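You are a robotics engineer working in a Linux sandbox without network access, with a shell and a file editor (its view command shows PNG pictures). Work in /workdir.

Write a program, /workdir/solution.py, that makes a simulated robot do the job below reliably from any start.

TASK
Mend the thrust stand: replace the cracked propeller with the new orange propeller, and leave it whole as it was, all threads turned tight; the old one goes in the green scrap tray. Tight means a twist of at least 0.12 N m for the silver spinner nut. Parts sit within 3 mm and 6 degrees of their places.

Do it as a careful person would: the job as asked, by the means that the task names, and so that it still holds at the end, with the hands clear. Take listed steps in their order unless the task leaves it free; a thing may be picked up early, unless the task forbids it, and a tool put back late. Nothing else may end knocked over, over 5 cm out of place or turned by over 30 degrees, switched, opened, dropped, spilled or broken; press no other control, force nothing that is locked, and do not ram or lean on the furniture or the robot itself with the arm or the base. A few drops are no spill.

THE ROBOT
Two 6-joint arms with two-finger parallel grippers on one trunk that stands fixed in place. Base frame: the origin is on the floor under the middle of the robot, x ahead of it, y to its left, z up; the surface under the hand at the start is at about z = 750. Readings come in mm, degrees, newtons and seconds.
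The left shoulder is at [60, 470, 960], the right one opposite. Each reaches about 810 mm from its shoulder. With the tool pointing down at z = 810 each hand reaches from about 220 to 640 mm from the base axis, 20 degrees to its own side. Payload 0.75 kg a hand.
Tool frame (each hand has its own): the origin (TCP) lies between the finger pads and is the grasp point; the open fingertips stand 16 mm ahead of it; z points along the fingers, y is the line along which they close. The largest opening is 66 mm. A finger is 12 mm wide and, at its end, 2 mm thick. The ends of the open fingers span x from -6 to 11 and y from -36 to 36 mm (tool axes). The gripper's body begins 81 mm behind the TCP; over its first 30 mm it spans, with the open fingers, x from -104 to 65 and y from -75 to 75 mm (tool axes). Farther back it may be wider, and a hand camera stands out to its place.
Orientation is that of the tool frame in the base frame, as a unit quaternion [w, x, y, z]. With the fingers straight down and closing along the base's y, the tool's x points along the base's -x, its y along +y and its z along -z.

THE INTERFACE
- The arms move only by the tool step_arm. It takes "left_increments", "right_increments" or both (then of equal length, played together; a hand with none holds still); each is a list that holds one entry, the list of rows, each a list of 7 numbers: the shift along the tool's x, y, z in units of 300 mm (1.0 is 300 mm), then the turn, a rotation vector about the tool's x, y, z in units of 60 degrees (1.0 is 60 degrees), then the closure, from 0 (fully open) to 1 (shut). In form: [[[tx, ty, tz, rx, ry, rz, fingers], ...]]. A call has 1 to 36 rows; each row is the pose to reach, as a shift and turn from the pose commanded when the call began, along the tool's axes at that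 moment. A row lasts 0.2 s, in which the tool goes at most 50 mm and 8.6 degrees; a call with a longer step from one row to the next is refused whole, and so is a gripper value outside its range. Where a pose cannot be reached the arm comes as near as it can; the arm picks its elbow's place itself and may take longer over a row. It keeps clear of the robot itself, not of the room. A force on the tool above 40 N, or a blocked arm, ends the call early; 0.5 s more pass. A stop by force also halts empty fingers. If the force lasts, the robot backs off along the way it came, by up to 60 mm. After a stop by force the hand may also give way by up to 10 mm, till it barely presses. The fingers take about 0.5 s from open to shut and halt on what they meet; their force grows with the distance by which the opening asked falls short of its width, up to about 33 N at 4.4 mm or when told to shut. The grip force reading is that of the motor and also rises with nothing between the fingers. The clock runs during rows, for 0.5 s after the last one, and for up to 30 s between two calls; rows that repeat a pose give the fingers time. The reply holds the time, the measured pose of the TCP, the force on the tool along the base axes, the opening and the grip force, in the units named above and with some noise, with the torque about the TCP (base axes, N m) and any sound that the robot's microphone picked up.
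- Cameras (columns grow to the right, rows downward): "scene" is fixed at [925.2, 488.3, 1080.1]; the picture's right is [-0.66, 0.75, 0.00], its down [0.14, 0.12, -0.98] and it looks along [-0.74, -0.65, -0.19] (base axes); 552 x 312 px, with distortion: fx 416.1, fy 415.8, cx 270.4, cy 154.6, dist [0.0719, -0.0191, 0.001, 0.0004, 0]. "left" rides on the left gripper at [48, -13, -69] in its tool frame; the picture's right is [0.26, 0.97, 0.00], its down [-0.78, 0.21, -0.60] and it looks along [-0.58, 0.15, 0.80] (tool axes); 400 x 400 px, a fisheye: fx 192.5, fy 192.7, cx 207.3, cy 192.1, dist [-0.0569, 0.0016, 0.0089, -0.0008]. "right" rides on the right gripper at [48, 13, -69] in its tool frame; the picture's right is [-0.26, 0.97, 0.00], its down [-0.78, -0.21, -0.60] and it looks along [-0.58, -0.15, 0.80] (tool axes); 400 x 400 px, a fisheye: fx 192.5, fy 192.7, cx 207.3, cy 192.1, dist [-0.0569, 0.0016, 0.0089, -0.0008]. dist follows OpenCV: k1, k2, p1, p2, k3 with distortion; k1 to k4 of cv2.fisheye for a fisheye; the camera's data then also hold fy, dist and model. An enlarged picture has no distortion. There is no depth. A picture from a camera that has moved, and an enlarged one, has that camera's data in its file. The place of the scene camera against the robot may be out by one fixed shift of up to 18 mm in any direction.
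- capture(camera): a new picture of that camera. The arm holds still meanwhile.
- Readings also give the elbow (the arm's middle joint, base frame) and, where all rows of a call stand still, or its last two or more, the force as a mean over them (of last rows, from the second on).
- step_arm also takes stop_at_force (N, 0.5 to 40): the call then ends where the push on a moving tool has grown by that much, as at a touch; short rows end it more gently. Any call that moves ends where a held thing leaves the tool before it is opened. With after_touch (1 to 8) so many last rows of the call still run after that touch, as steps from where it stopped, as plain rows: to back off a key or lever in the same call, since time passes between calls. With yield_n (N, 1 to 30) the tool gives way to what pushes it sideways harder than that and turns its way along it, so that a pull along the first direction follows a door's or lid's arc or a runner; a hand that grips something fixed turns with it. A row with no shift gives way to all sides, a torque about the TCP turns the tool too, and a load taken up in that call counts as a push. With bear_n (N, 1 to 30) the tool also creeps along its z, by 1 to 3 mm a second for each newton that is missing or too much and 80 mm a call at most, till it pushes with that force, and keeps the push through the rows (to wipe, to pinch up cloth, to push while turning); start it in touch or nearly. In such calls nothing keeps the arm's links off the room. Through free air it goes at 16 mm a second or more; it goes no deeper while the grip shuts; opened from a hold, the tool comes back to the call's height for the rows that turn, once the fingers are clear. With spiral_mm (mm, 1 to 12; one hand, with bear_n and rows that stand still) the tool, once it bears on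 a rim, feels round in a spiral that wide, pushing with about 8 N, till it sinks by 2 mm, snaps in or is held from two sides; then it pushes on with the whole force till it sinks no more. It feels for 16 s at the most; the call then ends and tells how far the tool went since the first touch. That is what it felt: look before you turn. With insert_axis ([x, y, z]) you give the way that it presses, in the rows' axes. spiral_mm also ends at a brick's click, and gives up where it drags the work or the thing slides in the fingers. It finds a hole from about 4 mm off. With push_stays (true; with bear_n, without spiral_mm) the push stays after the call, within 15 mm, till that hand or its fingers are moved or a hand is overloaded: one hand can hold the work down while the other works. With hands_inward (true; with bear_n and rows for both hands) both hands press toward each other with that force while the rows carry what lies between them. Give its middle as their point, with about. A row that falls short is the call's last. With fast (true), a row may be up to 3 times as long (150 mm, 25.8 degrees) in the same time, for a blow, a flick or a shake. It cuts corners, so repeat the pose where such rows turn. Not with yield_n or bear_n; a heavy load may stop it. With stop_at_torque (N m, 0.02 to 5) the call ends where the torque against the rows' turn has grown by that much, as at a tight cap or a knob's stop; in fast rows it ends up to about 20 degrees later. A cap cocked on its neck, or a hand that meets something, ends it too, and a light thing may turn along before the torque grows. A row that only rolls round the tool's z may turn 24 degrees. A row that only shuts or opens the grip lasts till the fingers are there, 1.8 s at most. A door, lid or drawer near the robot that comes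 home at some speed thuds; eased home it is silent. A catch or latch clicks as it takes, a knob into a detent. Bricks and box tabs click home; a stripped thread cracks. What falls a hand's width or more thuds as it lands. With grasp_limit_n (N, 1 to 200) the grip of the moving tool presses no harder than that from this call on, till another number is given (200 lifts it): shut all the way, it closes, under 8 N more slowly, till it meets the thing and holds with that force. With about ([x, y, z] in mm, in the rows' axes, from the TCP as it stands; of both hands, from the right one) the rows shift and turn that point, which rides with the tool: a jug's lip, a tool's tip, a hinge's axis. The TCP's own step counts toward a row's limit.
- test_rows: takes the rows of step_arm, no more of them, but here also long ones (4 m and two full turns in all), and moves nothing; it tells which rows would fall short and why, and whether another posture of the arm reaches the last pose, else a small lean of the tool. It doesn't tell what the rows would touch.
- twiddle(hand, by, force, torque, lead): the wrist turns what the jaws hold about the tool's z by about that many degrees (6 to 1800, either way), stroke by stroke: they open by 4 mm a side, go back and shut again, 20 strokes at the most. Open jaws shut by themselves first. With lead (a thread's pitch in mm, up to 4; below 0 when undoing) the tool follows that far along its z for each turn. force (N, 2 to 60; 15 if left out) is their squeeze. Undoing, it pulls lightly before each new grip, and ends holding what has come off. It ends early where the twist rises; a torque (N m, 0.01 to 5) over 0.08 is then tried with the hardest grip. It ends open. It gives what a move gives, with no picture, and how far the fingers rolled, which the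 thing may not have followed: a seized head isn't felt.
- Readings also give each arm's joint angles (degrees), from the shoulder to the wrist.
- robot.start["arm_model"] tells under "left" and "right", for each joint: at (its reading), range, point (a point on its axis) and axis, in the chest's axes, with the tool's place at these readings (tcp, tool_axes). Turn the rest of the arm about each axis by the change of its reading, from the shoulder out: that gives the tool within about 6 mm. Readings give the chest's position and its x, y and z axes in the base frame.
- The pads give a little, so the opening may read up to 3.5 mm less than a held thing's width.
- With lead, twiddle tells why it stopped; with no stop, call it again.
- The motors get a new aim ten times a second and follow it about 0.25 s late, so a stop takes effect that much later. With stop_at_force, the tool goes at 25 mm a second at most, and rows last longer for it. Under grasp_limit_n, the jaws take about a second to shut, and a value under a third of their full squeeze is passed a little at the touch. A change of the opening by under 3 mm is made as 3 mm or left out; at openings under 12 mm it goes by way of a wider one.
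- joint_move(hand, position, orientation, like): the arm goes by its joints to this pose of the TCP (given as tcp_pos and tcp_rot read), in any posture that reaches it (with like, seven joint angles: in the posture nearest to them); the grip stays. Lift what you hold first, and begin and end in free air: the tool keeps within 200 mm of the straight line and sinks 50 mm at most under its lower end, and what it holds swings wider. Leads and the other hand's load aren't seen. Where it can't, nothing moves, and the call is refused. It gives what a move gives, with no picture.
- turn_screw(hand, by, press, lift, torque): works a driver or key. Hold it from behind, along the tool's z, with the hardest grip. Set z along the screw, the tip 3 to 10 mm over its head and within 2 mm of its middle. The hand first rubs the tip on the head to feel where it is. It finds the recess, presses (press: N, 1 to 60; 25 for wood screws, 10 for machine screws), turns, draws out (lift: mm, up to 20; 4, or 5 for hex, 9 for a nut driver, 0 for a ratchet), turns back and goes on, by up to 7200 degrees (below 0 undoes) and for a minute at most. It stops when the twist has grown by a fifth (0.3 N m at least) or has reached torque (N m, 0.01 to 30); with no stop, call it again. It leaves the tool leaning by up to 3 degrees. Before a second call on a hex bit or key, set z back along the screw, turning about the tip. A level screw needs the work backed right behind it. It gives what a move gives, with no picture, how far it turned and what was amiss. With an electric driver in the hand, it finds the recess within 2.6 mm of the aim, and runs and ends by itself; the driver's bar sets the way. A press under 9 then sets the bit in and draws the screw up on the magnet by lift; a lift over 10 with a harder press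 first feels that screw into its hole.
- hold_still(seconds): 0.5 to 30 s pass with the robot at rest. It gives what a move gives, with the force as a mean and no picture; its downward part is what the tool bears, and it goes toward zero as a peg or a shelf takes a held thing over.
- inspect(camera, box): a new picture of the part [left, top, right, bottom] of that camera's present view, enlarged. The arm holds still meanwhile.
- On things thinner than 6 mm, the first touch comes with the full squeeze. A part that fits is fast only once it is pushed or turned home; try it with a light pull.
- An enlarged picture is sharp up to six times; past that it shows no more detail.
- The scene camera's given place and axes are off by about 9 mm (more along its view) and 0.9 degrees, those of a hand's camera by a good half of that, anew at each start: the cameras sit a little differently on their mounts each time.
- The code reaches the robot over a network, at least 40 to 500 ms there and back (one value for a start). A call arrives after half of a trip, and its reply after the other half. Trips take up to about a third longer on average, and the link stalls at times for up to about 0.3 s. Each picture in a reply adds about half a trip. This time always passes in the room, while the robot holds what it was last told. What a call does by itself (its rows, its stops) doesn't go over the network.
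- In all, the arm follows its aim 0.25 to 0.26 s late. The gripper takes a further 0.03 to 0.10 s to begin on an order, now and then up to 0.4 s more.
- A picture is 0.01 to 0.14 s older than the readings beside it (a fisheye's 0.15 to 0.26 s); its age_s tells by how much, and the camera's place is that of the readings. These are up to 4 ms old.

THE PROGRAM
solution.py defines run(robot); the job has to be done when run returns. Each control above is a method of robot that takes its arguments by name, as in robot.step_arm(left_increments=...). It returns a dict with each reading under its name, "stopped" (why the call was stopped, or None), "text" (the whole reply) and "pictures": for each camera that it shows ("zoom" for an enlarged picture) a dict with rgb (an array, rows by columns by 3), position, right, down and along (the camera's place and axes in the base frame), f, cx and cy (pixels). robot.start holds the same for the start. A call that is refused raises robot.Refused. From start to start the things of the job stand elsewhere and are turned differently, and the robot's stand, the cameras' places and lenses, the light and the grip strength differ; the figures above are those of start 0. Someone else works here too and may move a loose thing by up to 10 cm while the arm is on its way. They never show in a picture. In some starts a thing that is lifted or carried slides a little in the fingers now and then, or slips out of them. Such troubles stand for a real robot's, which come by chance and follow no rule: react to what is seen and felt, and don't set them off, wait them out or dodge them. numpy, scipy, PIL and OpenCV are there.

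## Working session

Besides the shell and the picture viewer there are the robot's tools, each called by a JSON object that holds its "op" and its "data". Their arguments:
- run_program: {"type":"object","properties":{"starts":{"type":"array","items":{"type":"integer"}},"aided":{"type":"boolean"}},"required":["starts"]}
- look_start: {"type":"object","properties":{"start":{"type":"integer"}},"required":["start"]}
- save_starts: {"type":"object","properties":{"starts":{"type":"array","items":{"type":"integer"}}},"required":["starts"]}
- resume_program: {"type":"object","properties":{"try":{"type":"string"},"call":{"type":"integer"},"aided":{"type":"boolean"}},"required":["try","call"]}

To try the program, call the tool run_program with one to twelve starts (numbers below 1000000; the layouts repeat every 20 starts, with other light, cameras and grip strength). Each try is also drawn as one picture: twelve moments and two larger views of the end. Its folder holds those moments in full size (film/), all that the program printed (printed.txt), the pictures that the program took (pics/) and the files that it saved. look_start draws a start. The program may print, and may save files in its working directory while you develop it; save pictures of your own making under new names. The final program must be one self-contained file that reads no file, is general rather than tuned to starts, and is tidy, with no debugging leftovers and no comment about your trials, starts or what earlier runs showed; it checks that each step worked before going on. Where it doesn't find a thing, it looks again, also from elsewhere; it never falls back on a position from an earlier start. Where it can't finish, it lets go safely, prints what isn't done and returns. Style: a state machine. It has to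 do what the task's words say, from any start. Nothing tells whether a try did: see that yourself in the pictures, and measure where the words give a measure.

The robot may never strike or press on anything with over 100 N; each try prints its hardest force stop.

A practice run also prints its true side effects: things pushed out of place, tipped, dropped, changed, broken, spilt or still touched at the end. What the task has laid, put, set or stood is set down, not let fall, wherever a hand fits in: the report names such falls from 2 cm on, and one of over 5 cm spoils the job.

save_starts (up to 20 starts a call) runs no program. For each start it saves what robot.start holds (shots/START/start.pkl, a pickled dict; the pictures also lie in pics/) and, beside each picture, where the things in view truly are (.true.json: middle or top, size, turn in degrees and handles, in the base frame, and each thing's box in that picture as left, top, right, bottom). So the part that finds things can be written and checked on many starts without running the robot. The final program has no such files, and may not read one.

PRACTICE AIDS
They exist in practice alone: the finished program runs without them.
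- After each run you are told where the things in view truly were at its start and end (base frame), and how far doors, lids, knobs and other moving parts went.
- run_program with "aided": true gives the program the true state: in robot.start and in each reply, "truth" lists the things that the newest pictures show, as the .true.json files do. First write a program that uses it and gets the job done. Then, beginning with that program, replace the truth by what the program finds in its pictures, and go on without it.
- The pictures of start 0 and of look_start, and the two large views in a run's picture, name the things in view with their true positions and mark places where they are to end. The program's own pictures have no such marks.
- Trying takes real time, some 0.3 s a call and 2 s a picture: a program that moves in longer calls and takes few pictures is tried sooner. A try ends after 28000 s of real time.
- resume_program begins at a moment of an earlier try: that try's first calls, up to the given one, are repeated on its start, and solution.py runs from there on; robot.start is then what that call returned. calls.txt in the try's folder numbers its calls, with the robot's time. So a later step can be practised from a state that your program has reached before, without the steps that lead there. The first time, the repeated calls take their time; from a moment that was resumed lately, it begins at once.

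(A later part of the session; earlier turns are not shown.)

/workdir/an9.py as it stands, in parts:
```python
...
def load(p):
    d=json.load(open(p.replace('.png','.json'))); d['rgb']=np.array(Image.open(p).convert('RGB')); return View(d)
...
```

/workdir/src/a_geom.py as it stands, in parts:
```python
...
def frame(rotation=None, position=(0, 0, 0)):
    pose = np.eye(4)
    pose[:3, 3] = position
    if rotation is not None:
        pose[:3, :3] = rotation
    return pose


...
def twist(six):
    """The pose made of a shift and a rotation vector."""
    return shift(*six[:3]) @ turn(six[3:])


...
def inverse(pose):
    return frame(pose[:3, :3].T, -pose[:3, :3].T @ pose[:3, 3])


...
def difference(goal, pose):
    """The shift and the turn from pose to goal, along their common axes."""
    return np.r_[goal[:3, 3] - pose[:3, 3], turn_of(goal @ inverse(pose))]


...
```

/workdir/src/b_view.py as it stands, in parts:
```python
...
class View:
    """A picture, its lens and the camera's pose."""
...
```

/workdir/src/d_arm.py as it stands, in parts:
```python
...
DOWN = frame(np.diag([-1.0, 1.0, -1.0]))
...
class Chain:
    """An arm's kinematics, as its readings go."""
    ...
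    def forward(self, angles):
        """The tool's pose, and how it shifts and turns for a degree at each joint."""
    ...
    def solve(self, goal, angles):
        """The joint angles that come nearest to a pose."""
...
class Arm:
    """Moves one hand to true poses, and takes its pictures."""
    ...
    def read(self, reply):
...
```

```bash
cd /workdir; python3 - <<'EOF'
import pickle, numpy as np
np.set_printoptions(precision=2,suppress=True,linewidth=220)
rows=pickle.load(open('tmp/rows.pkl','rb'))
prev=None
for x in rows['left']:
    d=x[1]-(prev if prev is not None else x[1]); prev=x[1]
    if x[0]>95 or x[0]<32: print(x[0],x[1].round(0),'d',d[[0,1,2,4]],'lead',x[2][[0,1,2,4]],'F',x[4][:3])
EOF
```

```text
3 [ 20. -17. 125.   1.  71.  20.] d [0. 0. 0. 0.] lead [-0.05 -0.34  0.04  0.41] F [ 5.4 -3.2  1.8]
7 [58. 45. 43. -0. 94. -2.] d [ 37.74  61.68 -82.59  22.73] lead [ 0.27 -0.41  1.07 -0.93] F [-3.3  6.5 -1.2]
12 [58. 42. 51. -4. 88.  0.] d [ 0.34 -3.08  8.53 -5.92] lead [ 0.2  -1.24  0.54 -0.16] F [  8.4 -14.1   1.7]
14 [58. 42. 51. -4. 89.  0.] d [ 0.01 -0.01 -0.34  1.05] lead [-0.07 -1.77  0.34 -0.43] F [-0.1  0.2 -4.6]
16 [58. 41. 51. -4. 89.  0.] d [ 0.01 -0.3  -0.12  0.  ] lead [-0.08 -1.47  0.46 -0.44] F [ 3.2 -6.1 -0.8]
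17 [60. 35. 66. -4. 79.  2.] d [  1.58  -5.94  15.13 -10.09] lead [ 0.11 -1.45  1.05 -0.65] F [  6.5 -10.4  -0.7]
19 [60. 37. 70. -3. 73.  2.] d [-0.1   1.67  4.13 -6.19] lead [-0.19  0.1   1.03 -0.49] F [ 0.9 -1.4  2.2]
20 [  60.   37.   70.   -3.   72. -165.] d [-0.04  0.05  0.46 -0.38] lead [-0.14  0.02  0.62 -0.22] F [-0.8  0.5  1.6]
22 [  60.   37.   70.   -3.   72. -165.] d [ 0.01  0.    0.04 -0.04] lead [0.12 0.38 0.12 0.15] F [-2.1  4.6  0.4]
23 [  60.   38.   70.   -3.   73. -165.] d [-0.02  0.46 -0.14  0.82] lead [ 0.25  0.2  -0.16 -0.08] F [-5.5  9.5 -0.6]
24 [  60.   38.   70.   -3.   73. -165.] d [ 0.06 -0.02 -0.64 -0.21] lead [ 0.28 -1.19  0.2  -0.1 ] F [ 2.5 -4.7 -2.3]
25 [  60.   38.   70.   -3.   73. -165.] d [ 0.05 -0.05  0.01  0.04] lead [ 0.26 -1.3   0.69 -0.16] F [ 3.4 -4.3 -2.5]
26 [  60.   37.   70.   -3.   72. -165.] d [-0.03 -0.27  0.65 -0.47] lead [ 0.26 -1.14  0.39  0.25] F [ 6.9 -9.8 -0.8]
27 [  60.   37.   70.   -3.   72. -165.] d [ 0.   -0.04  0.04 -0.01] lead [ 0.26 -1.11  0.35  0.25] F [ 4.  -5.8  0.4]
28 [ 60.  37.  70.  -3.  73. 164.] d [-0.05 -0.07 -0.06  0.57] lead [ 0.31 -1.09  0.36 -0.22] F [ 3.  -4.1 -0.1]
29 [ 60.  37.  70.  -3.  73. 165.] d [ 0.05 -0.09  0.13 -0.13] lead [ 0.26 -1.    0.23 -0.09] F [ 4.2 -6.  -1.4]
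31 [  60.   37.   70.   -3.   73. -164.] d [ 0.01 -0.08  0.   -0.01] lead [ 0.25 -0.91  0.21 -0.07] F [ 0.4 -0.7 -2.4]
96 [60. 38. 68. -4. 75. -3.] d [ 0.01 -0.06 -0.11  0.33] lead [ 0.03 -1.08 -0.31 -0.17] F [ 0.2  1.3 -3.3]
97 [60. 38. 68. -4. 75. -3.] d [ 0.02 -0.08 -0.15 -0.18] lead [ 0.1  -0.08 -0.25 -0.19] F [-3.2  7.7 -1.1]
98 [60. 38. 68. -4. 74. -3.] d [-0.04  0.11 -0.11 -0.32] lead [0.17 0.28 0.05 0.16] F [-3.1  4.3  1.8]
99 [60. 38. 68. -4. 75. -2.] d [0.08 0.08 0.09 0.57] lead [ 0.16  0.25  0.27 -0.06] F [-1.7  4.2  1.6]
100 [60. 38. 68. -4. 75. -2.] d [ 0.15  0.1  -0.12  0.13] lead [ 0.01  0.14  0.39 -0.19] F [-1.8  2.9  0.9]
101 [60. 38. 68. -4. 75. -2.] d [-0.    0.   -0.01  0.01] lead [ 0.02  0.14  0.27 -0.07] F [-2.7  4.   1. ]
103 [60. 38. 68. -4. 75. -2.] d [-0.08 -0.09 -0.18  0.36] lead [ 0.09 -1.19 -0.3   0.18] F [ 1.2 -1.7 -3.7]
104 [60. 38. 67. -4. 76. -2.] d [ 0.05  0.05 -0.25  0.52] lead [ 0.12 -1.39 -0.29  0.06] F [ 0.7  0.8 -3.7]
105 [60. 38. 67. -4. 76. -2.] d [-0.01 -0.38 -0.07  0.19] lead [ 0.16 -1.17 -0.47  0.27] F [ 1.1 -2.  -3.9]
106 [49. 55. 37. -4. 88. 32.] d [-10.99  17.12 -30.34  12.29] lead [-0.22 -0.79  1.26 -0.67] F [ 2.2 -2.6  2. ]
109 [49. 60. 47. -4. 73. 32.] d [ -0.05   4.74  10.33 -15.23] lead [-0.13  0.16  0.75 -0.21] F [-0.7 -0.3  1.9]
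110 [49. 60. 46. -5. 74. 32.] d [-0.02  0.13 -0.75  1.32] lead [ 0.17 -1.37  0.97 -1.07] F [-4.   5.1 -1.6]
111 [49. 60. 47. -4. 73. 32.] d [ 0.03 -0.05  0.49 -1.49] lead [ 0.24 -1.58  0.98 -0.44] F [  8.4 -10.1  -3.8]
112 [49. 60. 47. -4. 74. 32.] d [-0.04 -0.08 -0.08  0.82] lead [ 0.34 -1.7   0.56 -0.62] F [-1.5  2.2 -3.7]
113 [49. 60. 47. -4. 74. 32.] d [ 0.13  0.05 -0.32 -0.14] lead [ 0.32 -1.87  0.7  -0.68] F [-0.4  1.  -3.3]
114 [49. 60. 46. -4. 74. 32.] d [ 0.03 -0.03 -0.27 -0.03] lead [ 0.29 -0.22  1.   -0.9 ] F [-5.3  6.1  3.1]
115 [49. 60. 46. -4. 73. 32.] d [ 0.   -0.1   0.22 -0.28] lead [ 0.29 -0.37  0.79 -0.4 ] F [ 0.   0.5 -0.2]
116 [49. 60. 46. -5. 74. 32.] d [ 0.07  0.09 -0.17  0.32] lead [ 0.21 -0.46  0.96 -0.72] F [-3.2  4.1  0.4]
117 [49. 57. 45. -5. 78. 32.] d [ 0.05 -2.68 -1.45  4.19] lead [ 0.16 -1.96  0.61 -0.51] F [-0.3  0.4 -3.9]
119 [49. 57. 45. -5. 78. 32.] d [-0.    0.02 -0.21  0.03] lead [ 0.17 -1.97  0.82 -0.55] F [ 0.   0.9 -3.4]
120 [60. 36. 65. -4. 79. -3.] d [ 10.66 -21.11  20.53   1.39] lead [ 0.35 -1.37  0.82 -0.55] F [  6.8 -10.5   0.5]
122 [60. 38. 70. -4. 72. -3.] d [ 0.1   2.32  4.57 -7.62] lead [ 0.24  0.36  0.58 -0.11] F [-0.3 -1.3  2.8]
124 [60. 39. 70. -4. 72. -2.] d [0.04 1.22 0.02 0.67] lead [-0.07  0.02  0.1  -0.22] F [-3.4  7.4  0.5]
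125 [60. 39. 69. -4. 72. -2.] d [-0.    0.05 -0.68  0.22] lead [-0.21 -1.43  0.31 -0.64] F [-0.1 -1.  -3.2]
126 [60. 39. 69. -4. 72. -2.] d [-0.04 -0.34  0.1  -0.58] lead [-0.28 -1.48  0.71 -0.39] F [ 4.1 -7.4 -2.9]
127 [60. 39. 69. -4. 72. -3.] d [-0.03 -0.09  0.03  0.11] lead [-0.32 -1.44  0.8  -0.25] F [ 3.8 -8.6 -2.1]
128 [60. 39. 70. -4. 72. -3.] d [-0.05 -0.01  0.44 -0.23] lead [-0.31 -1.1   0.44  0.12] F [ 4.6 -9.1 -1.6]
129 [60. 39. 70. -4. 72. -3.] d [-0.09 -0.06  0.06  0.41] lead [-0.21 -0.57 -0.12  0.08] F [-2.   1.8 -1.6]
130 [60. 39. 69. -4. 72. -3.] d [-0.01  0.08 -0.31  0.07] lead [ 0.22 -0.04 -0.22 -0.06] F [-2.   5.9  0.3]
131 [60. 39. 69. -4. 72. -3.] d [ 0.01 -0.   -0.28  0.02] lead [ 0.31  0.   -0.05 -0.22] F [-4.9 10.1  0. ]
132 [60. 39. 69. -4. 72. -3.] d [ 0.05 -0.01  0.01 -0.  ] lead [ 0.35  0.06  0.44 -0.36] F [-2.6  4.9  0.5]
133 [60. 39. 69. -4. 72. -2.] d [ 0.03 -0.    0.02 -0.12] lead [ 0.36  0.11  0.57 -0.37] F [0.1 1.2 1.5]
134 [60. 39. 69. -4. 72. -3.] d [-0.01 -0.01  0.05 -0.2 ] lead [ 0.39  0.16  0.66 -0.19] F [ 2.3 -2.3  2.2]
135 [60. 39. 69. -4. 72. -2.] d [ 0.13  0.04  0.12 -0.04] lead [0.29 0.19 0.62 0.05] F [ 1.1 -1.2  2.7]
136 [60. 39. 69. -4. 72. -2.] d [-0.01  0.1  -0.11  0.26] lead [ 0.3   0.08  0.73 -0.21] F [-2.1  5.   0.2]
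137 [60. 39. 69. -4. 72. -2.] d [ 0.01 -0.01  0.01 -0.  ] lead [ 0.29  0.09  0.65 -0.15] F [-2.5  4.7  0.3]
139 [60. 39. 69. -4. 73. -2.] d [ 0.11 -0.04 -0.27  0.59] lead [ 0.18 -1.36  0.23 -0.15] F [ 0.   0.4 -4.8]
140 [60. 39. 69. -4. 73. -2.] d [-0.08  0.05 -0.32  0.41] lead [ 0.14 -1.6   0.34 -0.16] F [ 2.1 -1.7 -5.7]
141 [60. 39. 69. -4. 73. -2.] d [ 0.01 -0.13 -0.12  0.25] lead [ 0.1  -1.65  0.23 -0.01] F [ 1.9 -2.1 -5.2]
142 [60. 39. 68. -4. 74. -2.] d [ 0.01 -0.08 -0.47  0.71] lead [ 0.05 -1.75  0.48 -0.31] F [ 2.1 -1.3 -6.7]
143 [60. 39. 68. -4. 74. -2.] d [-0.02 -0.32  0.03  0.12] lead [ 0.01 -1.61  0.22 -0.03] F [ 1.6 -2.2 -5.8]
144 [60. 38. 68. -4. 74. -2.] d [ 0.02 -0.3  -0.02  0.22] lead [-0.04 -1.48 -0.    0.16] F [ 1.2 -2.2 -5.7]
145 [60. 38. 68. -4. 75. -2.] d [ 0.03 -0.27 -0.31  0.73] lead [-0.11 -1.38  0.06 -0.16] F [ 0.7 -1.1 -4.9]
146 [60. 38. 68. -4. 76. -2.] d [-0.04 -0.11 -0.11  0.48] lead [-0.1  -1.43 -0.08 -0.22] F [-0.3  0.7 -5.4]
147 [ 43.  39.  65.  -4.  75. -19.] d [-17.08   1.33  -2.46  -0.42] lead [-0.07  0.29  0.73 -0.34] F [ 0.9 -0.9  2.8]
150 [ 43.  48.  71.  -4.  62. -19.] d [ -0.     8.25   5.73 -13.38] lead [-0.06  0.37  0.42  0.03] F [ 0.2 -0.3  2.6]
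151 [ 43.  48.  71.  -4.  62. -20.] d [-0.04  0.5  -0.04 -0.02] lead [-0.02  0.12  0.48 -0.42] F [-2.5  3.1  1.7]
152 [ 43.  48.  71.  -4.  61. -19.] d [ 0.03  0.08  0.12 -0.42] lead [ 0.    0.28  0.45 -0.27] F [-0.6  1.6  2. ]
153 [ 43.  48.  71.  -4.  61. -19.] d [-0.01  0.31 -0.14 -0.06] lead [ 0.03  0.23  0.57 -0.48] F [-2.   1.   2.1]
154 [ 43.  49.  71.  -4.  61. -19.] d [ 0.02  0.14  0.02 -0.27] lead [ 0.04  0.33  0.68 -0.47] F [-1.1  2.1  6.6]
155 [ 43.  49.  71.  -4.  61. -19.] d [ 0.    0.02 -0.04 -0.09] lead [ 0.04  0.57  0.84 -0.64] F [ 1.2 -1.   8.8]
156 [ 43.  49.  71.  -4.  61. -19.] d [ 0.01 -0.06  0.12 -0.4 ] lead [ 0.04  0.88  0.77 -0.5 ] F [ 1.5 -1.8 11.9]
157 [ 43.  49.  71.  -4.  61. -19.] d [ 0.01 -0.01  0.03 -0.01] lead [ 0.03  0.39  0.7  -0.16] F [-0.6  1.4  6.3]
158 [ 43.  49.  71.  -4.  60. -19.] d [ 0.02  0.04  0.09 -0.13] lead [ 0.01  0.34  0.61 -0.03] F [ 2.1 -1.3  4.3]
159 [ 43.  46.  71.  -4.  65. -19.] d [-0.02 -2.97 -0.48  4.53] lead [ 0.03 -1.57  0.1  -0.38] F [ 0.8 -0.3 -4.5]
161 [ 24. -18. 126.  -3.  71.  23.] d [-19.72 -64.05  55.49   6.51] lead [-0.12 -0.24  0.02  0.43] F [ 4.4 -2.4  1.7]
```

```bash
cd /workdir; cat > an15.py <<'EOF'
from tools import *
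import sys
rows=pickle.load(open('tmp/rows.pkl','rb'))
start,calls=pickle.load(open(f'runs/011_start7/log.pkl','rb'))
for s in rows:
  ch=Chain(start,s)
  print('wrist',ch.wrist)
  for name,pt in (('tcp',np.zeros(3)),('wrist',ch.wrist),('half',ch.wrist/2)):
    T=[];L=[]
    for x in rows[s]:
        pose,J=ch.forward(x[1]); r=pose[:3,:3]@pt
        Jp=J[:3]*180/np.pi+np.cross(J[3:].T,r).T
        T.append(-Jp.T@x[4][:3]/1000); L.append(x[2])
    T=np.array(T);L=np.array(L)
    for j in range(3):
        A=np.c_[L[:,j],np.ones(len(L))]; c=np.linalg.lstsq(A,T[:,j],rcond=None)[0]
        print(s,name,j,'K',c.round(3),'res',np.std(T[:,j]-A@c).round(3),'tau sd',T[:,j].std().round(3),'tau range',np.percentile(T[:,j],[5,95]))
    if name=='wrist':
        prev=None
        for x,t in zip(rows[s],T):
            d=x[1]-(prev if prev is not None else x[1]); prev=x[1]
            if 95<x[0]<157 or s=='right': print(x[0],'d',d[[0,1,2,4]],'lead',x[2][[0,1,2,4]],'tau',t[:3],'T',x[4][3:])
EOF
python3 an15.py
```

```text
wrist [  -0.06    0.   -199.75]
left tcp 0 K [0.74 0.01] res 0.282 tau sd 0.315 tau range [-0.44  0.57]
left tcp 1 K [1.07 0.4 ] res 1.266 tau sd 1.496 tau range [-2.52  1.58]
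left tcp 2 K [ 2.43 -0.88] res 1.613 tau sd 1.843 tau range [-2.76  3.  ]
left wrist 0 K [0.85 0.  ] res 0.269 tau sd 0.314 tau range [-0.45  0.55]
left wrist 1 K [2.1  0.93] res 0.723 tau sd 1.721 tau range [-2.7   1.84]
left wrist 2 K [ 1.18 -0.53] res 0.763 tau sd 0.877 tau range [-1.38  1.09]
96 d [ 0.01 -0.06 -0.11  0.33] lead [ 0.03 -1.08 -0.31 -0.17] tau [ 0.43 -1.6  -1.04] T [-0.08 -0.1   0.  ]
97 d [ 0.02 -0.08 -0.15 -0.18] lead [ 0.1  -0.08 -0.25 -0.19] tau [ 0.55  0.41 -0.99] T [ 0.01  0.07 -0.07]
98 d [-0.04  0.11 -0.11 -0.32] lead [0.17 0.28 0.05 0.16] tau [-0.28  1.56  0.09] T [-0.05 -0.11 -0.01]
99 d [0.08 0.08 0.09 0.57] lead [ 0.16  0.25  0.27 -0.06] tau [0.32 1.36 0.09] T [-0.11 -0.01 -0.07]
100 d [ 0.15  0.1  -0.12  0.13] lead [ 0.01  0.14  0.39 -0.19] tau [-0.07  0.87 -0.02] T [-0.04 -0.08  0.03]
101 d [-0.    0.   -0.01  0.01] lead [ 0.02  0.14  0.27 -0.07] tau [-0.19  1.08 -0.11] T [-0.07 -0.13  0.07]
103 d [-0.08 -0.09 -0.18  0.36] lead [ 0.09 -1.19 -0.3   0.18] tau [ 0.1  -2.17 -0.9 ] T [-0.08 -0.03 -0.03]
104 d [ 0.05  0.05 -0.25  0.52] lead [ 0.12 -1.39 -0.29  0.06] tau [ 0.52 -1.89 -1.1 ] T [-0.09 -0.04  0.02]
105 d [-0.01 -0.38 -0.07  0.19] lead [ 0.16 -1.17 -0.47  0.27] tau [-0.02 -2.31 -0.95] T [-0.09 -0.04 -0.06]
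106 d [-10.99  17.12 -30.34  12.29] lead [-0.22 -0.79  1.26 -0.67] tau [-0.02  0.77  0.63] T [ 0.04  0.05 -0.05]
109 d [ -0.05   4.74  10.33 -15.23] lead [-0.13  0.16  0.75 -0.21] tau [-0.42  1.1   0.53] T [-0.01  0.05  0.01]
110 d [-0.02  0.13 -0.75  1.32] lead [ 0.17 -1.37  0.97 -1.07] tau [ 0.18 -0.82 -1.  ] T [-0.04 -0.06  0.05]
111 d [ 0.03 -0.05  0.49 -1.49] lead [ 0.24 -1.58  0.98 -0.44] tau [-0.14 -2.37  0.04] T [ 0.06 -0.02  0.08]
112 d [-0.04 -0.08 -0.08  0.82] lead [ 0.34 -1.7   0.56 -0.62] tau [ 0.17 -2.09 -1.29] T [-0.06 -0.11  0.02]
113 d [ 0.13  0.05 -0.32 -0.14] lead [ 0.32 -1.87  0.7  -0.68] tau [ 0.2  -1.89 -1.04] T [-0.1   0.01  0.04]
114 d [ 0.03 -0.03 -0.27 -0.03] lead [ 0.29 -0.22  1.   -0.9 ] tau [-0.03  1.93  0.23] T [ 0.06  0.09 -0.04]
115 d [ 0.   -0.1   0.22 -0.28] lead [ 0.29 -0.37  0.79 -0.4 ] tau [ 0.19 -0.11 -0.09] T [ 0.02 -0.01 -0.03]
116 d [ 0.07  0.09 -0.17  0.32] lead [ 0.21 -0.46  0.96 -0.72] tau [ 0.14  0.32 -0.31] T [-0.12  0.02 -0.05]
117 d [ 0.05 -2.68 -1.45  4.19] lead [ 0.16 -1.96  0.61 -0.51] tau [ 0.02 -2.23 -1.18] T [-0.08 -0.1   0.05]
119 d [-0.    0.02 -0.21  0.03] lead [ 0.17 -1.97  0.82 -0.55] tau [ 0.34 -1.93 -1.04] T [-0.03 -0.08  0.06]
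120 d [ 10.66 -21.11  20.53   1.39] lead [ 0.35 -1.37  0.82 -0.55] tau [ 0.35 -1.62  0.87] T [0.12 0.01 0.1 ]
122 d [ 0.1   2.32  4.57 -7.62] lead [ 0.24  0.36  0.58 -0.11] tau [-0.47  1.35  0.89] T [ 0.04 -0.05  0.05]
124 d [0.04 1.22 0.02 0.67] lead [-0.07  0.02  0.1  -0.22] tau [ 0.37  1.03 -0.66] T [-0.08  0.04 -0.04]
125 d [-0.    0.05 -0.68  0.22] lead [-0.21 -1.43  0.31 -0.64] tau [-0.3  -1.75 -0.83] T [ 0.06 -0.07  0.06]
126 d [-0.04 -0.34  0.1  -0.58] lead [-0.28 -1.48  0.71 -0.39] tau [-0.06 -2.36 -0.03] T [ 0.09 -0.04  0.05]
127 d [-0.03 -0.09  0.03  0.11] lead [-0.32 -1.44  0.8  -0.25] tau [-0.51 -2.04  0.28] T [-0.07 -0.1   0.04]
128 d [-0.05 -0.01  0.44 -0.23] lead [-0.31 -1.1   0.44  0.12] tau [-0.28 -1.84  0.53] T [ 0.01 -0.09 -0.1 ]
129 d [-0.09 -0.06  0.06  0.41] lead [-0.21 -0.57 -0.12  0.08] tau [-0.43 -0.58 -0.7 ] T [-0.06 -0.04  0.09]
130 d [-0.01  0.08 -0.31  0.07] lead [ 0.22 -0.04 -0.22 -0.06] tau [ 0.63  0.77 -0.5 ] T [ 0.09  0.02 -0.01]
131 d [ 0.01 -0.   -0.28  0.02] lead [ 0.31  0.   -0.05 -0.22] tau [ 0.41  1.14 -1.05] T [-0.05 -0.1  -0.06]
132 d [ 0.05 -0.01  0.01 -0.  ] lead [ 0.35  0.06  0.44 -0.36] tau [ 0.1   0.82 -0.38] T [-0.13 -0.02 -0.08]
133 d [ 0.03 -0.    0.02 -0.12] lead [ 0.36  0.11  0.57 -0.37] tau [0.36 0.88 0.33] T [ 0.06  0.09 -0.07]
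134 d [-0.01 -0.01  0.05 -0.2 ] lead [ 0.39  0.16  0.66 -0.19] tau [0.44 0.83 0.92] T [ 0.05  0.09 -0.06]
135 d [ 0.13  0.04  0.12 -0.04] lead [0.29 0.19 0.62 0.05] tau [0.19 1.24 0.92] T [ 0.07  0.09 -0.04]
136 d [-0.01  0.1  -0.11  0.26] lead [ 0.3   0.08  0.73 -0.21] tau [ 0.34  0.64 -0.45] T [-0.1  -0.12 -0.02]
137 d [ 0.01 -0.01  0.01 -0.  ] lead [ 0.29  0.09  0.65 -0.15] tau [ 0.08  0.69 -0.42] T [-0.16 -0.09 -0.02]
139 d [ 0.11 -0.04 -0.27  0.59] lead [ 0.18 -1.36  0.23 -0.15] tau [ 0.1  -2.46 -1.4 ] T [-0.12  0.   -0.08]
140 d [-0.08  0.05 -0.32  0.41] lead [ 0.14 -1.6   0.34 -0.16] tau [ 0.51 -3.23 -1.4 ] T [-0.16 -0.14  0.01]
141 d [ 0.01 -0.13 -0.12  0.25] lead [ 0.1  -1.65  0.23 -0.01] tau [ 0.32 -3.   -1.24] T [-0.13 -0.18  0.05]
142 d [ 0.01 -0.08 -0.47  0.71] lead [ 0.05 -1.75  0.48 -0.31] tau [ 0.62 -3.73 -1.73] T [-0.12 -0.16  0.06]
143 d [-0.02 -0.32  0.03  0.12] lead [ 0.01 -1.61  0.22 -0.03] tau [ 0.16 -3.32 -1.43] T [-0.15 -0.15  0.06]
144 d [ 0.02 -0.3  -0.02  0.22] lead [-0.04 -1.48 -0.    0.16] tau [-0.02 -3.25 -1.43] T [-0.16 -0.04  0.01]
145 d [ 0.03 -0.27 -0.31  0.73] lead [-0.11 -1.38  0.06 -0.16] tau [ 0.03 -2.7  -1.31] T [-0.12  0.01 -0.02]
146 d [-0.04 -0.11 -0.11  0.48] lead [-0.1  -1.43 -0.08 -0.22] tau [ 0.04 -2.72 -1.62] T [-0.1  -0.03  0.02]
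147 d [-17.08   1.33  -2.46  -0.42] lead [-0.07  0.29  0.73 -0.34] tau [-0.02  1.32  0.91] T [ 0.08  0.05 -0.02]
150 d [ -0.     8.25   5.73 -13.38] lead [-0.06  0.37  0.42  0.03] tau [-0.04  1.36  0.74] T [-0.05  0.05  0.01]
151 d [-0.04  0.5  -0.04 -0.02] lead [-0.02  0.12  0.48 -0.42] tau [ 0.29  0.94 -0.13] T [ 0.02  0.08 -0.01]
152 d [ 0.03  0.08  0.12 -0.42] lead [ 0.    0.28  0.45 -0.27] tau [0.4  1.07 0.3 ] T [ 0.04  0.13 -0.01]
153 d [-0.01  0.31 -0.14 -0.06] lead [ 0.03  0.23  0.57 -0.48] tau [-0.34  1.12  0.23] T [ 0.07  0.12 -0.05]
154 d [ 0.02  0.14  0.02 -0.27] lead [ 0.04  0.33  0.68 -0.47] tau [0.41 3.48 1.39] T [-0.02  0.17  0.  ]
155 d [ 0.    0.02 -0.04 -0.09] lead [ 0.04  0.57  0.84 -0.64] tau [0.05 4.61 2.53] T [ 0.1   0.27 -0.03]
156 d [ 0.01 -0.06  0.12 -0.4 ] lead [ 0.04  0.88  0.77 -0.5 ] tau [-0.15  6.24  3.45] T [ 0.08  0.32 -0.02]
left half 0 K [0.8  0.01] res 0.273 tau sd 0.312 tau range [-0.45  0.6 ]
left half 1 K [1.59 0.67] res 0.9 tau sd 1.483 tau range [-2.56  1.45]
left half 2 K [ 1.8  -0.71] res 1.117 tau sd 1.297 tau range [-1.82  1.87]
wrist [  -0.08    0.01 -199.76]
right tcp 0 K [ 1.43 -0.26] res 0.248 tau sd 0.281 tau range [-0.23  0.59]
right tcp 1 K [-2.51  0.32] res 2.177 tau sd 2.264 tau range [-2.2   4.45]
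right tcp 2 K [0.82 0.06] res 2.645 tau sd 2.705 tau range [-3.59  4.41]
right wrist 0 K [ 1.6  -0.29] res 0.225 tau sd 0.269 tau range [-0.22  0.56]
right wrist 1 K [-0.83  0.77] res 1.029 tau sd 1.049 tau range [-0.79  2.66]
right wrist 2 K [0.5  0.24] res 0.887 tau sd 0.952 tau range [-0.48  2.23]
4 d [0. 0. 0. 0.] lead [ 0.13  0.26 -0.15 -0.21] tau [-0.2   0.84 -0.48] T [-0.11  0.08 -0.06]
6 d [-32.66 -52.68  76.41 -15.33] lead [ 0.1   0.05 -0.03  0.25] tau [-0.26 -0.72  0.55] T [-0.01 -0.1  -0.03]
162 d [ 40.01  68.32 -94.02  22.57] lead [ 0.32 -0.34  0.72 -0.62] tau [ 0.44  0.81 -0.47] T [0.1  0.06 0.02]
166 d [ 0.02  0.29 -0.6   0.47] lead [ 0.3  -0.63  1.32 -1.08] tau [ 0.46  1.24 -0.22] T [0.12 0.03 0.  ]
167 d [ 1.81  1.59  7.14 -2.47] lead [ 0.31 -0.19  1.37 -0.63] tau [0.37 0.96 0.32] T [-0.02  0.05 -0.03]
169 d [ 0.11 -0.12  7.31 -7.52] lead [ 0.36 -0.47  2.06 -1.2 ] tau [0.72 1.73 1.05] T [-0.04  0.08  0.09]
171 d [ 0.09 -0.08  0.52 -0.4 ] lead [ 0.3  -0.58  2.15 -1.32] tau [0.03 0.71 0.69] T [-0.03  0.09  0.07]
172 d [-0.17 -0.13  0.89 -0.83] lead [ 0.46 -0.44  1.26 -0.49] tau [0.08 1.94 2.04] T [-0.1   0.03 -0.04]
173 d [ 0.   -0.01 -0.01  0.01] lead [ 0.36 -0.44  1.66 -1.13] tau [0.35 2.43 1.83] T [-0.11  0.03 -0.01]
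176 d [ 0.01 -0.31  0.6  -0.55] lead [ 0.36 -0.53  0.76 -0.15] tau [0.31 1.08 1.79] T [-0.07  0.09 -0.03]
177 d [-0.   -0.07  0.14 -0.07] lead [ 0.35 -0.59  0.33  0.34] tau [-0.03 -0.91  0.26] T [ 0.06 -0.05 -0.04]
178 d [-0.   -0.22  0.42 -0.45] lead [ 0.35 -0.36  1.23 -0.67] tau [0.1  3.   2.51] T [-0.12  0.1  -0.05]
179 d [ 0.03  0.04 -0.02 -0.02] lead [ 0.33 -0.4   1.25 -0.64] tau [0.25 0.72 0.21] T [-0.01 -0.1  -0.05]
right half 0 K [ 1.51 -0.28] res 0.236 tau sd 0.275 tau range [-0.23  0.58]
right half 1 K [-1.67  0.54] res 1.44 tau sd 1.498 tau range [-0.56  3.41]
right half 2 K [0.66 0.15] res 1.743 tau sd 1.801 tau range [-1.95  3.27]
```

```bash
cd /workdir; cat > an16.py <<'EOF'
from tools import *
start,calls=pickle.load(open(f'runs/011_start7/log.pkl','rb'))
ch=Chain(start,'left')
for i in list(range(133,146))+list(range(160,179)):
    n,k,rep=calls[i]
    if 'left_tcp_pos' in rep: print(i+1,n,[x[:5] for x in k if 'incr' in x],rep['time_s'],rep['left_tcp_pos'],rep['left_joint angles'],rep['left_force'],rep['left_torque'], 'mean' in rep['text'])
print(calls[138][2]['text']); print(calls[138][1]); print(calls[138][2].keys())
EOF
python3 an16.py; cat runs/011_start7/calls.txt | sed -n 134,140p | cut -c1-300
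```

```text
134 step_arm ['left_'] 192.4 [329.6, 25.8, 862.2] [60.1, 39.0, 0.0, 69.3, -3.8, 71.9, -2.5] [2.3, -2.3, 2.2] [0.05, 0.09, -0.06] False
135 step_arm ['left_'] 193.4 [328.9, 26.0, 861.3] [60.2, 39.0, 0.0, 69.4, -4.0, 71.9, -2.3] [1.1, -1.2, 2.7] [0.07, 0.09, -0.04] False
136 step_arm ['left_'] 194.8 [328.7, 26.5, 860.9] [60.3, 39.1, 0.0, 69.4, -4.1, 72.0, -2.2] [-2.1, 5.0, 0.2] [-0.1, -0.12, -0.02] True
137 step_arm ['left_'] 195.9 [328.6, 26.5, 860.9] [60.3, 39.1, 0.0, 69.4, -4.1, 72.1, -2.2] [-2.5, 4.7, 0.3] [-0.16, -0.09, -0.02] False
139 step_arm ['left_'] 197.2 [328.2, 26.9, 862.7] [60.4, 39.1, 0.0, 69.0, -4.2, 72.7, -2.1] [0.0, 0.4, -4.8] [-0.12, 0.0, -0.08] False
140 step_arm ['left_'] 198.2 [328.2, 26.8, 863.8] [60.3, 39.1, 0.0, 68.8, -4.1, 73.0, -2.1] [2.1, -1.7, -5.7] [-0.16, -0.14, 0.01] False
141 step_arm ['left_'] 199.3 [328.1, 26.8, 865.6] [60.3, 39.0, 0.0, 68.6, -4.1, 73.4, -2.1] [1.9, -2.1, -5.2] [-0.13, -0.18, 0.05] False
142 step_arm ['left_'] 200.3 [328.2, 26.8, 868.7] [60.3, 38.8, 0.0, 68.3, -4.0, 73.9, -2.1] [2.1, -1.3, -6.7] [-0.12, -0.16, 0.06] False
143 step_arm ['left_'] 201.3 [328.2, 26.9, 871.4] [60.3, 38.6, 0.0, 68.2, -4.0, 74.1, -2.2] [1.6, -2.2, -5.8] [-0.15, -0.15, 0.06] False
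144 step_arm ['left_'] 202.4 [328.1, 27.1, 874.2] [60.3, 38.3, 0.0, 68.1, -4.0, 74.4, -2.2] [1.2, -2.2, -5.7] [-0.16, -0.04, 0.01] False
145 step_arm ['left_'] 203.4 [327.7, 27.6, 878.2] [60.3, 38.1, 0.0, 67.8, -4.0, 75.2, -2.2] [0.7, -1.1, -4.9] [-0.12, 0.01, -0.02] False
146 step_arm ['left_'] 204.5 [327.5, 28.6, 879.8] [60.3, 38.0, 0.0, 67.6, -4.0, 75.7, -2.2] [-0.3, 0.7, -5.4] [-0.1, -0.03, 0.02] False
161 step_arm ['left_'] 225.3 [294.0, 380.1, 973.0] [23.5, -18.5, 0.0, 126.1, -3.2, 71.5, 23.0] [4.4, -2.4, 1.7] [0.01, 0.12, -0.06] False
162 step_arm ['right'] 229.8 [293.5, 380.6, 972.6] [23.4, -18.6, 0.0, 126.3, -3.3, 71.5, 23.0] [4.1, -2.4, 0.7] [0.03, 0.12, -0.05] False
166 step_arm ['right'] 232.4 [293.1, 380.9, 972.5] [23.4, -18.6, 0.0, 126.3, -3.3, 71.5, 23.0] [3.4, -1.4, -0.5] [0.01, 0.07, -0.1] True
167 step_arm ['right'] 234.9 [293.0, 381.0, 972.3] [23.4, -18.6, 0.0, 126.4, -3.3, 71.4, 23.0] [2.7, -2.0, 1.0] [0.01, 0.07, -0.05] False
169 step_arm ['right'] 236.8 [292.9, 381.1, 972.3] [23.4, -18.6, 0.0, 126.4, -3.3, 71.4, 23.0] [2.3, -1.4, 0.8] [0.03, 0.07, -0.02] False
171 step_arm ['right'] 238.1 [292.8, 381.2, 972.2] [23.4, -18.7, 0.0, 126.4, -3.3, 71.4, 23.0] [2.8, -1.1, -0.2] [-0.04, 0.07, -0.06] False
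172 step_arm ['right'] 239.6 [292.8, 381.2, 972.2] [23.4, -18.7, 0.0, 126.4, -3.3, 71.4, 23.0] [2.2, -1.6, 0.4] [0.0, 0.05, -0.08] True
173 step_arm ['right'] 240.7 [292.7, 381.3, 972.2] [23.4, -18.7, 0.0, 126.5, -3.3, 71.4, 23.1] [2.7, -1.4, 0.7] [-0.02, 0.07, -0.08] False
176 step_arm ['right'] 242.2 [292.7, 381.3, 972.2] [23.4, -18.7, 0.0, 126.5, -3.3, 71.4, 23.1] [2.0, -1.0, -0.1] [-0.01, -0.02, -0.04] False
177 step_arm ['right'] 243.3 [292.7, 381.3, 972.2] [23.4, -18.7, 0.0, 126.5, -3.3, 71.4, 23.1] [1.2, -1.0, -0.7] [-0.03, -0.03, -0.05] False
178 step_arm ['right'] 244.3 [292.7, 381.3, 972.2] [23.4, -18.7, 0.0, 126.5, -3.3, 71.4, 23.1] [1.2, -0.4, -0.6] [-0.05, -0.04, -0.07] False
179 step_arm ['right'] 245.7 [292.6, 381.4, 972.2] [23.4, -18.7, 0.0, 126.5, -3.3, 71.4, 23.1] [1.9, -0.5, -0.7] [-0.02, 0.0, -0.09] True
time_s: 197.2
left_tcp_pos: [328.2, 26.9, 862.7]
left_tcp_rot: [0.011, 0.527, 0.849, 0.034]
left_force: [0.0, 0.4, -4.8]
left_torque: [-0.12, 0.0, -0.08]
left_opening: 19.6
left_grasp_force: 28.8
left_joint angles: [60.4, 39.1, 0.0, 69.0, -4.2, 72.7, -2.1]
left_elbow: [176.1, 264.8, 1155.0]
right_tcp_pos: [298.1, -380.3, 971.5]
right_tcp_rot: [0.004, 0.004, 1.0, 0.01]
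right_force: [0.3, 1.2, -0.7]
right_torque: [0.0, 0.03, 0.01]
right_opening: 66.0
right_grasp_force: 0.0
right_joint angles: [19.9, -17.6, 0.0, 125.6, 1.0, 71.2, 20.0]
right_elbow: [28.1, -481.9, 1264.0]
left joints allow a turn about the tool's z of: [170.0, -170.0]
chest position: [-0.0, 0.1, 960.1]
chest axes: [[1.0, 0.0, 0.0], [0.0, 1.0, 0.0], [0.0, 0.0, 1.0]]
{'left_increments': [[[-0.0118146524214247, 0.004592519646388382, -0.056571563805240054, -0.0017685262093730168, -0.026406475540164547, -0.0023935554481494966, 1.0], [-0.0118146524214247, 0.004592519646388382, -0.056571563805240054, -0.0017685262093730168, -0.026406475540164547, -0.0023935554481494966, 1.0]]]}
dict_keys(['stopped', 'text', 'time_s', 'left_tcp_pos', 'left_tcp_rot', 'left_force', 'left_torque', 'left_opening', 'left_grasp_force', 'left_joint angles', 'left_elbow', 'right_tcp_pos', 'right_tcp_rot', 'right_force', 'right_torque', 'right_opening', 'right_grasp_force', 'right_joint angles', 'right_elbow', "left joints allow a turn about the tool's z of", 'chest position', 'chest axes', 'truth', 'pictures'])
134 192.4 s step_arm
135 193.4 s step_arm
136 194.8 s step_arm
137 195.9 s step_arm
138 196.0 s inspect
139 197.2 s step_arm
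140 198.2 s step_arm
```

```bash
cd /workdir; cat > an17.py <<'EOF'
from tools import *
import sys
run=sys.argv[1]; s=sys.argv[2]; lo,hi=map(int,sys.argv[3:5])
start,calls=pickle.load(open(f'runs/{run}/log.pkl','rb'))
class R: pass
r=R(); r.start=start
a=Arm(r,s); ch=a.chain
q0=np.array(start[s+'_joint angles'])[ch.used]
sag=q0[[1,2,4]].sum()-180
c=ch.forward(a.angles-np.array([0,.5,.5,0,0,0])*sag)[0]
aim=frame(DOWN[:3,:3],c[:3,3]); print('c0 off',difference(aim,c))
pc=pq=None
for i,(n,k,rep) in enumerate(calls):
    if isinstance(rep,tuple): continue
    if n=='step_arm' and s+'_increments' in k:
        row=np.array(k[s+'_increments'][0][-1])
        aim=aim@twist(row[:6]*(300,300,300,60,60,60))
        a.read(rep)
        q=np.array(rep[s+'_joint angles'])[ch.used]; cmd=ch.solve(aim,a.angles)
        pose,J=ch.forward(a.angles); rr=pose[:3,:3]@ch.wrist
        tau=-(J[:3]*180/np.pi+np.cross(J[3:].T,rr).T).T@a.force/1000
        if pc is not None and lo<=i+1<=hi: print(i+1,'%.1f'%rep['time_s'],len(k[s+'_increments'][0]),'dcmd',(cmd-pc)[:5],'dq',(q-pq)[:5],'lead',(cmd-q)[:5],'ik-q',(a.angles-q)[[1,2,4]],'tau',tau[1:3].round(1))
        pc,pq=cmd,q
    elif n in('inspect','capture') and k['camera']==s and lo<=i+1<=hi:
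        v=View(list(rep['pictures'].values())[0]); print(i+1,'   pic',difference(v.pose@inverse(a.given_mount),a.reading), list(rep.keys()) if i+1<lo+3 else '')
EOF
python3 an17.py 011_start7 left 119 160
```

```text
c0 off [ 0.    0.    0.   -0.01  0.01  0.23]
119 174.8 3 dcmd [-0.  0. -0.  0.  0.] dq [ 0.1  0.  -0.1  0.1  0. ] lead [ 0.07 -2.06 -1.26 -0.09  0.28] ik-q [ 0.1  -0.23  0.07] tau [-1.9 -1. ]
120 178.2 14 dcmd [ 10.87 -20.78  21.27   0.6    0.94] dq [ 10.7 -21.1  20.4   0.5   1.4] lead [ 0.24 -1.75 -0.39  0.01 -0.19] ik-q [ 0.09 -0.1   0.06] tau [-1.6  0.9]
121    pic [ 0.36  0.29  0.11 -0.09 -0.19 -0.12] ['stopped', 'text', '1.57 times; it has an f, cx and cy of its own', 'truth', 'pictures']
122 180.4 6 dcmd [-0.03  4.03  4.31  0.32 -7.14] dq [ 0.   2.4  4.5  0.3 -7.6] lead [ 0.21 -0.11 -0.59  0.03  0.27] ik-q [ 0.01 -0.03  0.04] tau [1.3 0.9]
123    pic [ 0.79  0.51  0.06 -0.07 -0.13 -0.02] 
124 181.7 2 dcmd [-0.27  0.88 -0.48 -0.38  0.58] dq [ 0.   1.2  0.  -0.1  0.8] lead [-0.07 -0.43 -1.07 -0.25  0.05] ik-q [ 0.03 -0.01 -0.1 ] tau [ 1.  -0.7]
125 182.9 3 dcmd [-0.13 -1.4  -0.45  0.09 -0.22] dq [ 0.   0.  -0.6 -0.2  0.1] lead [-0.2  -1.83 -0.92  0.04 -0.27] ik-q [ 0.09 -0.09  0.03] tau [-1.7 -0.8]
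126 183.9 2 dcmd [-0.11 -0.4   0.51  0.27 -0.34] dq [ 0.  -0.2  0.   0.  -0.5] lead [-0.3  -2.03 -0.41  0.31 -0.11] ik-q [-0.06  0.01 -0.05] tau [-2.4 -0. ]
127 185.0 2 dcmd [-0.07 -0.05  0.12  0.2   0.25] dq [ 0.  -0.2  0.1  0.2  0.1] lead [-0.37 -1.88 -0.39  0.32  0.04] ik-q [ 0.05 -0.07 -0.04] tau [-2.   0.3]
128 186.0 2 dcmd [-0.04  0.32  0.08  0.04  0.14] dq [-0.1  0.   0.5  0.2 -0.3] lead [-0.31 -1.56 -0.81  0.15  0.48] ik-q [ 0.03 -0.12  0.03] tau [-1.8  0.5]
129 187.1 2 dcmd [ 0.01  0.47 -0.51 -0.21  0.38] dq [-0.1  0.   0.   0.   0.4] lead [-0.21 -1.09 -1.32 -0.06  0.46] ik-q [-0.03 -0.06  0.04] tau [-0.6 -0.7]
130 188.1 2 dcmd [ 0.42  0.62 -0.43 -0.05 -0.05] dq [ 0.   0.  -0.3  0.   0. ] lead [ 0.21 -0.47 -1.45 -0.11  0.41] ik-q [ 0.05 -0.07  0.11] tau [ 0.8 -0.5]
131 189.1 2 dcmd [ 0.1   0.04 -0.11 -0.09 -0.14] dq [ 0.   0.  -0.3  0.   0.1] lead [ 0.32 -0.43 -1.26 -0.21  0.18] ik-q [ 0.05 -0.05  0.04] tau [ 1.1 -1. ]
132 190.2 2 dcmd [ 0.09  0.04  0.5  -0.08 -0.14] dq [ 0.1  0.   0.  -0.1  0. ] lead [ 0.3  -0.39 -0.76 -0.19  0.04] ik-q [ 0.04 -0.04  0.04] tau [ 0.8 -0.4]
133 191.2 2 dcmd [ 0.04  0.05  0.16 -0.08 -0.14] dq [ 0.   0.   0.   0.  -0.1] lead [ 0.34 -0.34 -0.6  -0.27  0.  ] ik-q [ 0.04 -0.02  0.02] tau [0.9 0.3]
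134 192.4 2 dcmd [ 0.01  0.05  0.14 -0.03 -0.02] dq [ 0.   0.   0.1  0.  -0.2] lead [ 0.36 -0.29 -0.56 -0.3   0.18] ik-q [ 0.03 -0.06  0.01] tau [0.8 0.9]
135 193.4 2 dcmd [ 0.03  0.06  0.09 -0.07  0.2 ] dq [ 0.1  0.   0.1 -0.2  0. ] lead [ 0.29 -0.23 -0.57 -0.17  0.38] ik-q [ 0.07 -0.04 -0.02] tau [1.2 0.9]
136 194.8 3 dcmd [-0. -0.  0.  0. -0.] dq [ 0.1  0.1  0.  -0.1  0.1] lead [ 0.19 -0.33 -0.57 -0.07  0.28] ik-q [ 0.07 -0.15  0.14] tau [ 0.6 -0.5]
137 195.9 2 dcmd [ 0.    0.   -0.07  0.    0.06] dq [0.  0.  0.  0.  0.1] lead [ 0.19 -0.33 -0.64 -0.07  0.24] ik-q [ 0.07 -0.13  0.03] tau [ 0.7 -0.4]
138    pic [ 0.63  0.58  0.28 -0.09 -0.14 -0.08] 
139 197.2 2 dcmd [ 0.01 -1.49 -0.68 -0.    0.58] dq [ 0.1  0.  -0.4 -0.1  0.6] lead [ 0.09 -1.82 -0.92  0.03  0.22] ik-q [ 0.02 -0.01  0.03] tau [-2.5 -1.4]
140 198.2 2 dcmd [-0.11 -0.19 -0.21  0.18  0.4 ] dq [-0.1  0.  -0.2  0.1  0.3] lead [ 0.08 -2.   -0.93  0.1   0.32] ik-q [ 0.08 -0.13  0.14] tau [-3.2 -1.4]
141 199.3 2 dcmd [-0.03 -0.18 -0.22  0.    0.4 ] dq [ 0.  -0.1 -0.2  0.   0.4] lead [ 0.05 -2.08 -0.95  0.1   0.32] ik-q [ 0.04 -0.05 -0.01] tau [-3.  -1.2]
142 200.3 2 dcmd [-0.04 -0.18 -0.23  0.    0.4 ] dq [ 0.  -0.2 -0.3  0.1  0.5] lead [ 0.01 -2.06 -0.88  0.    0.22] ik-q [ 0.16 -0.22  0.2 ] tau [-3.7 -1.7]
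143 201.3 2 dcmd [-0.05 -0.17 -0.23  0.    0.41] dq [ 0.  -0.2 -0.1  0.   0.2] lead [-0.05 -2.04 -1.01  0.01  0.42] ik-q [ 0.05 -0.09  0.12] tau [-3.3 -1.4]
144 202.4 2 dcmd [-0.03 -0.17 -0.24 -0.    0.41] dq [ 0.  -0.3 -0.1  0.   0.3] lead [-0.08 -1.91 -1.15  0.    0.53] ik-q [ 0.05 -0.01  0.04] tau [-3.3 -1.4]
145 203.4 2 dcmd [-0.05 -0.17 -0.24  0.01  0.41] dq [ 0.  -0.2 -0.3  0.   0.8] lead [-0.12 -1.87 -1.09  0.01  0.14] ik-q [-0.02 -0.02 -0.03] tau [-2.7 -1.3]
146 204.5 2 dcmd [-0.02 -0.16 -0.25  0.    0.41] dq [ 0.  -0.1 -0.2  0.   0.5] lead [-0.15 -1.93 -1.14  0.01  0.06] ik-q [-0.03  0.07 -0.05] tau [-2.7 -1.6]
147 207.5 12 dcmd [-17.04   2.95  -1.52  -0.07  -0.59] dq [-17.1   1.3  -2.3  -0.2  -0.5] lead [-0.09 -0.28 -0.36  0.14 -0.03] ik-q [ 0.   -0.09  0.03] tau [1.3 0.9]
148    pic [ 0.65  0.54 -0.04 -0.1  -0.02 -0.1 ] 
149    pic [ 0.64  0.65 -0.05 -0.09 -0.01 -0.1 ] 
150 210.0 7 dcmd [  0.04   8.31   5.37  -0.07 -12.94] dq [  0.    8.2   5.6   0.2 -13.3] lead [-0.05 -0.17 -0.59 -0.13  0.32] ik-q [ 0.05  0.04 -0.06] tau [1.4 0.7]
151 211.0 2 dcmd [ 0.    0.24  0.02 -0.   -0.47] dq [ 0.   0.5  0.   0.  -0.1] lead [-0.05 -0.42 -0.57 -0.13 -0.04] ik-q [0.04 0.   0.02] tau [ 0.9 -0.1]
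152 212.1 2 dcmd [ 0.05  0.25  0.08 -0.   -0.27] dq [ 0.   0.2  0.   0.  -0.3] lead [-0.   -0.38 -0.49 -0.13 -0.01] ik-q [-0.07  0.12 -0.1 ] tau [1.1 0.3]
153 213.1 2 dcmd [ 0.02  0.25 -0.02 -0.   -0.26] dq [ 0.   0.2  0.   0.  -0.2] lead [ 0.02 -0.33 -0.5  -0.13 -0.07] ik-q [ 0.03 -0.01  0.04] tau [1.1 0.2]
154 214.1 2 dcmd [ 0.03  0.25  0.13  0.   -0.26] dq [ 0.   0.1  0.1  0.  -0.2] lead [ 0.04 -0.18 -0.47 -0.13 -0.14] ik-q [ 0.07 -0.09 -0.03] tau [3.5 1.4]
155 215.2 2 dcmd [ 0.01  0.25  0.12  0.   -0.26] dq [ 0.   0.   0.  -0.1 -0.2] lead [ 0.06  0.07 -0.36 -0.03 -0.2 ] ik-q [ 0.09 -0.13  0.07] tau [4.6 2.5]
156 216.2 2 dcmd [ 0.01  0.25  0.05  0.01 -0.26] dq [ 0.   0.   0.   0.  -0.2] lead [ 0.06  0.33 -0.3  -0.02 -0.26] ik-q [ 0.03 -0.01 -0.12] tau [6.2 3.4]
157 217.3 2 dcmd [-0.   -0.51 -0.04 -0.    0.32] dq [0. 0. 0. 0. 0.] lead [ 0.06 -0.18 -0.34 -0.02  0.07] ik-q [ 0.02  0.02 -0.14] tau [3.3 1.4]
158 218.7 3 dcmd [ 0. -0.  0. -0. -0.] dq [ 0.   0.   0.1  0.  -0.2] lead [ 0.06 -0.18 -0.44 -0.02  0.27] ik-q [ 0.07  0.01 -0.07] tau [2.2 1.5]
159 220.5 6 dcmd [-0.02 -4.88 -0.94 -0.01  4.12] dq [ 0.  -2.9 -0.4  0.   4.4] lead [ 0.04 -2.16 -0.99 -0.03 -0.01] ik-q [-0.01 -0.07  0.06] tau [-2.4 -1.1]
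160    pic [ 0.96  0.32  0.27 -0.18 -0.07  0.  ] 
```

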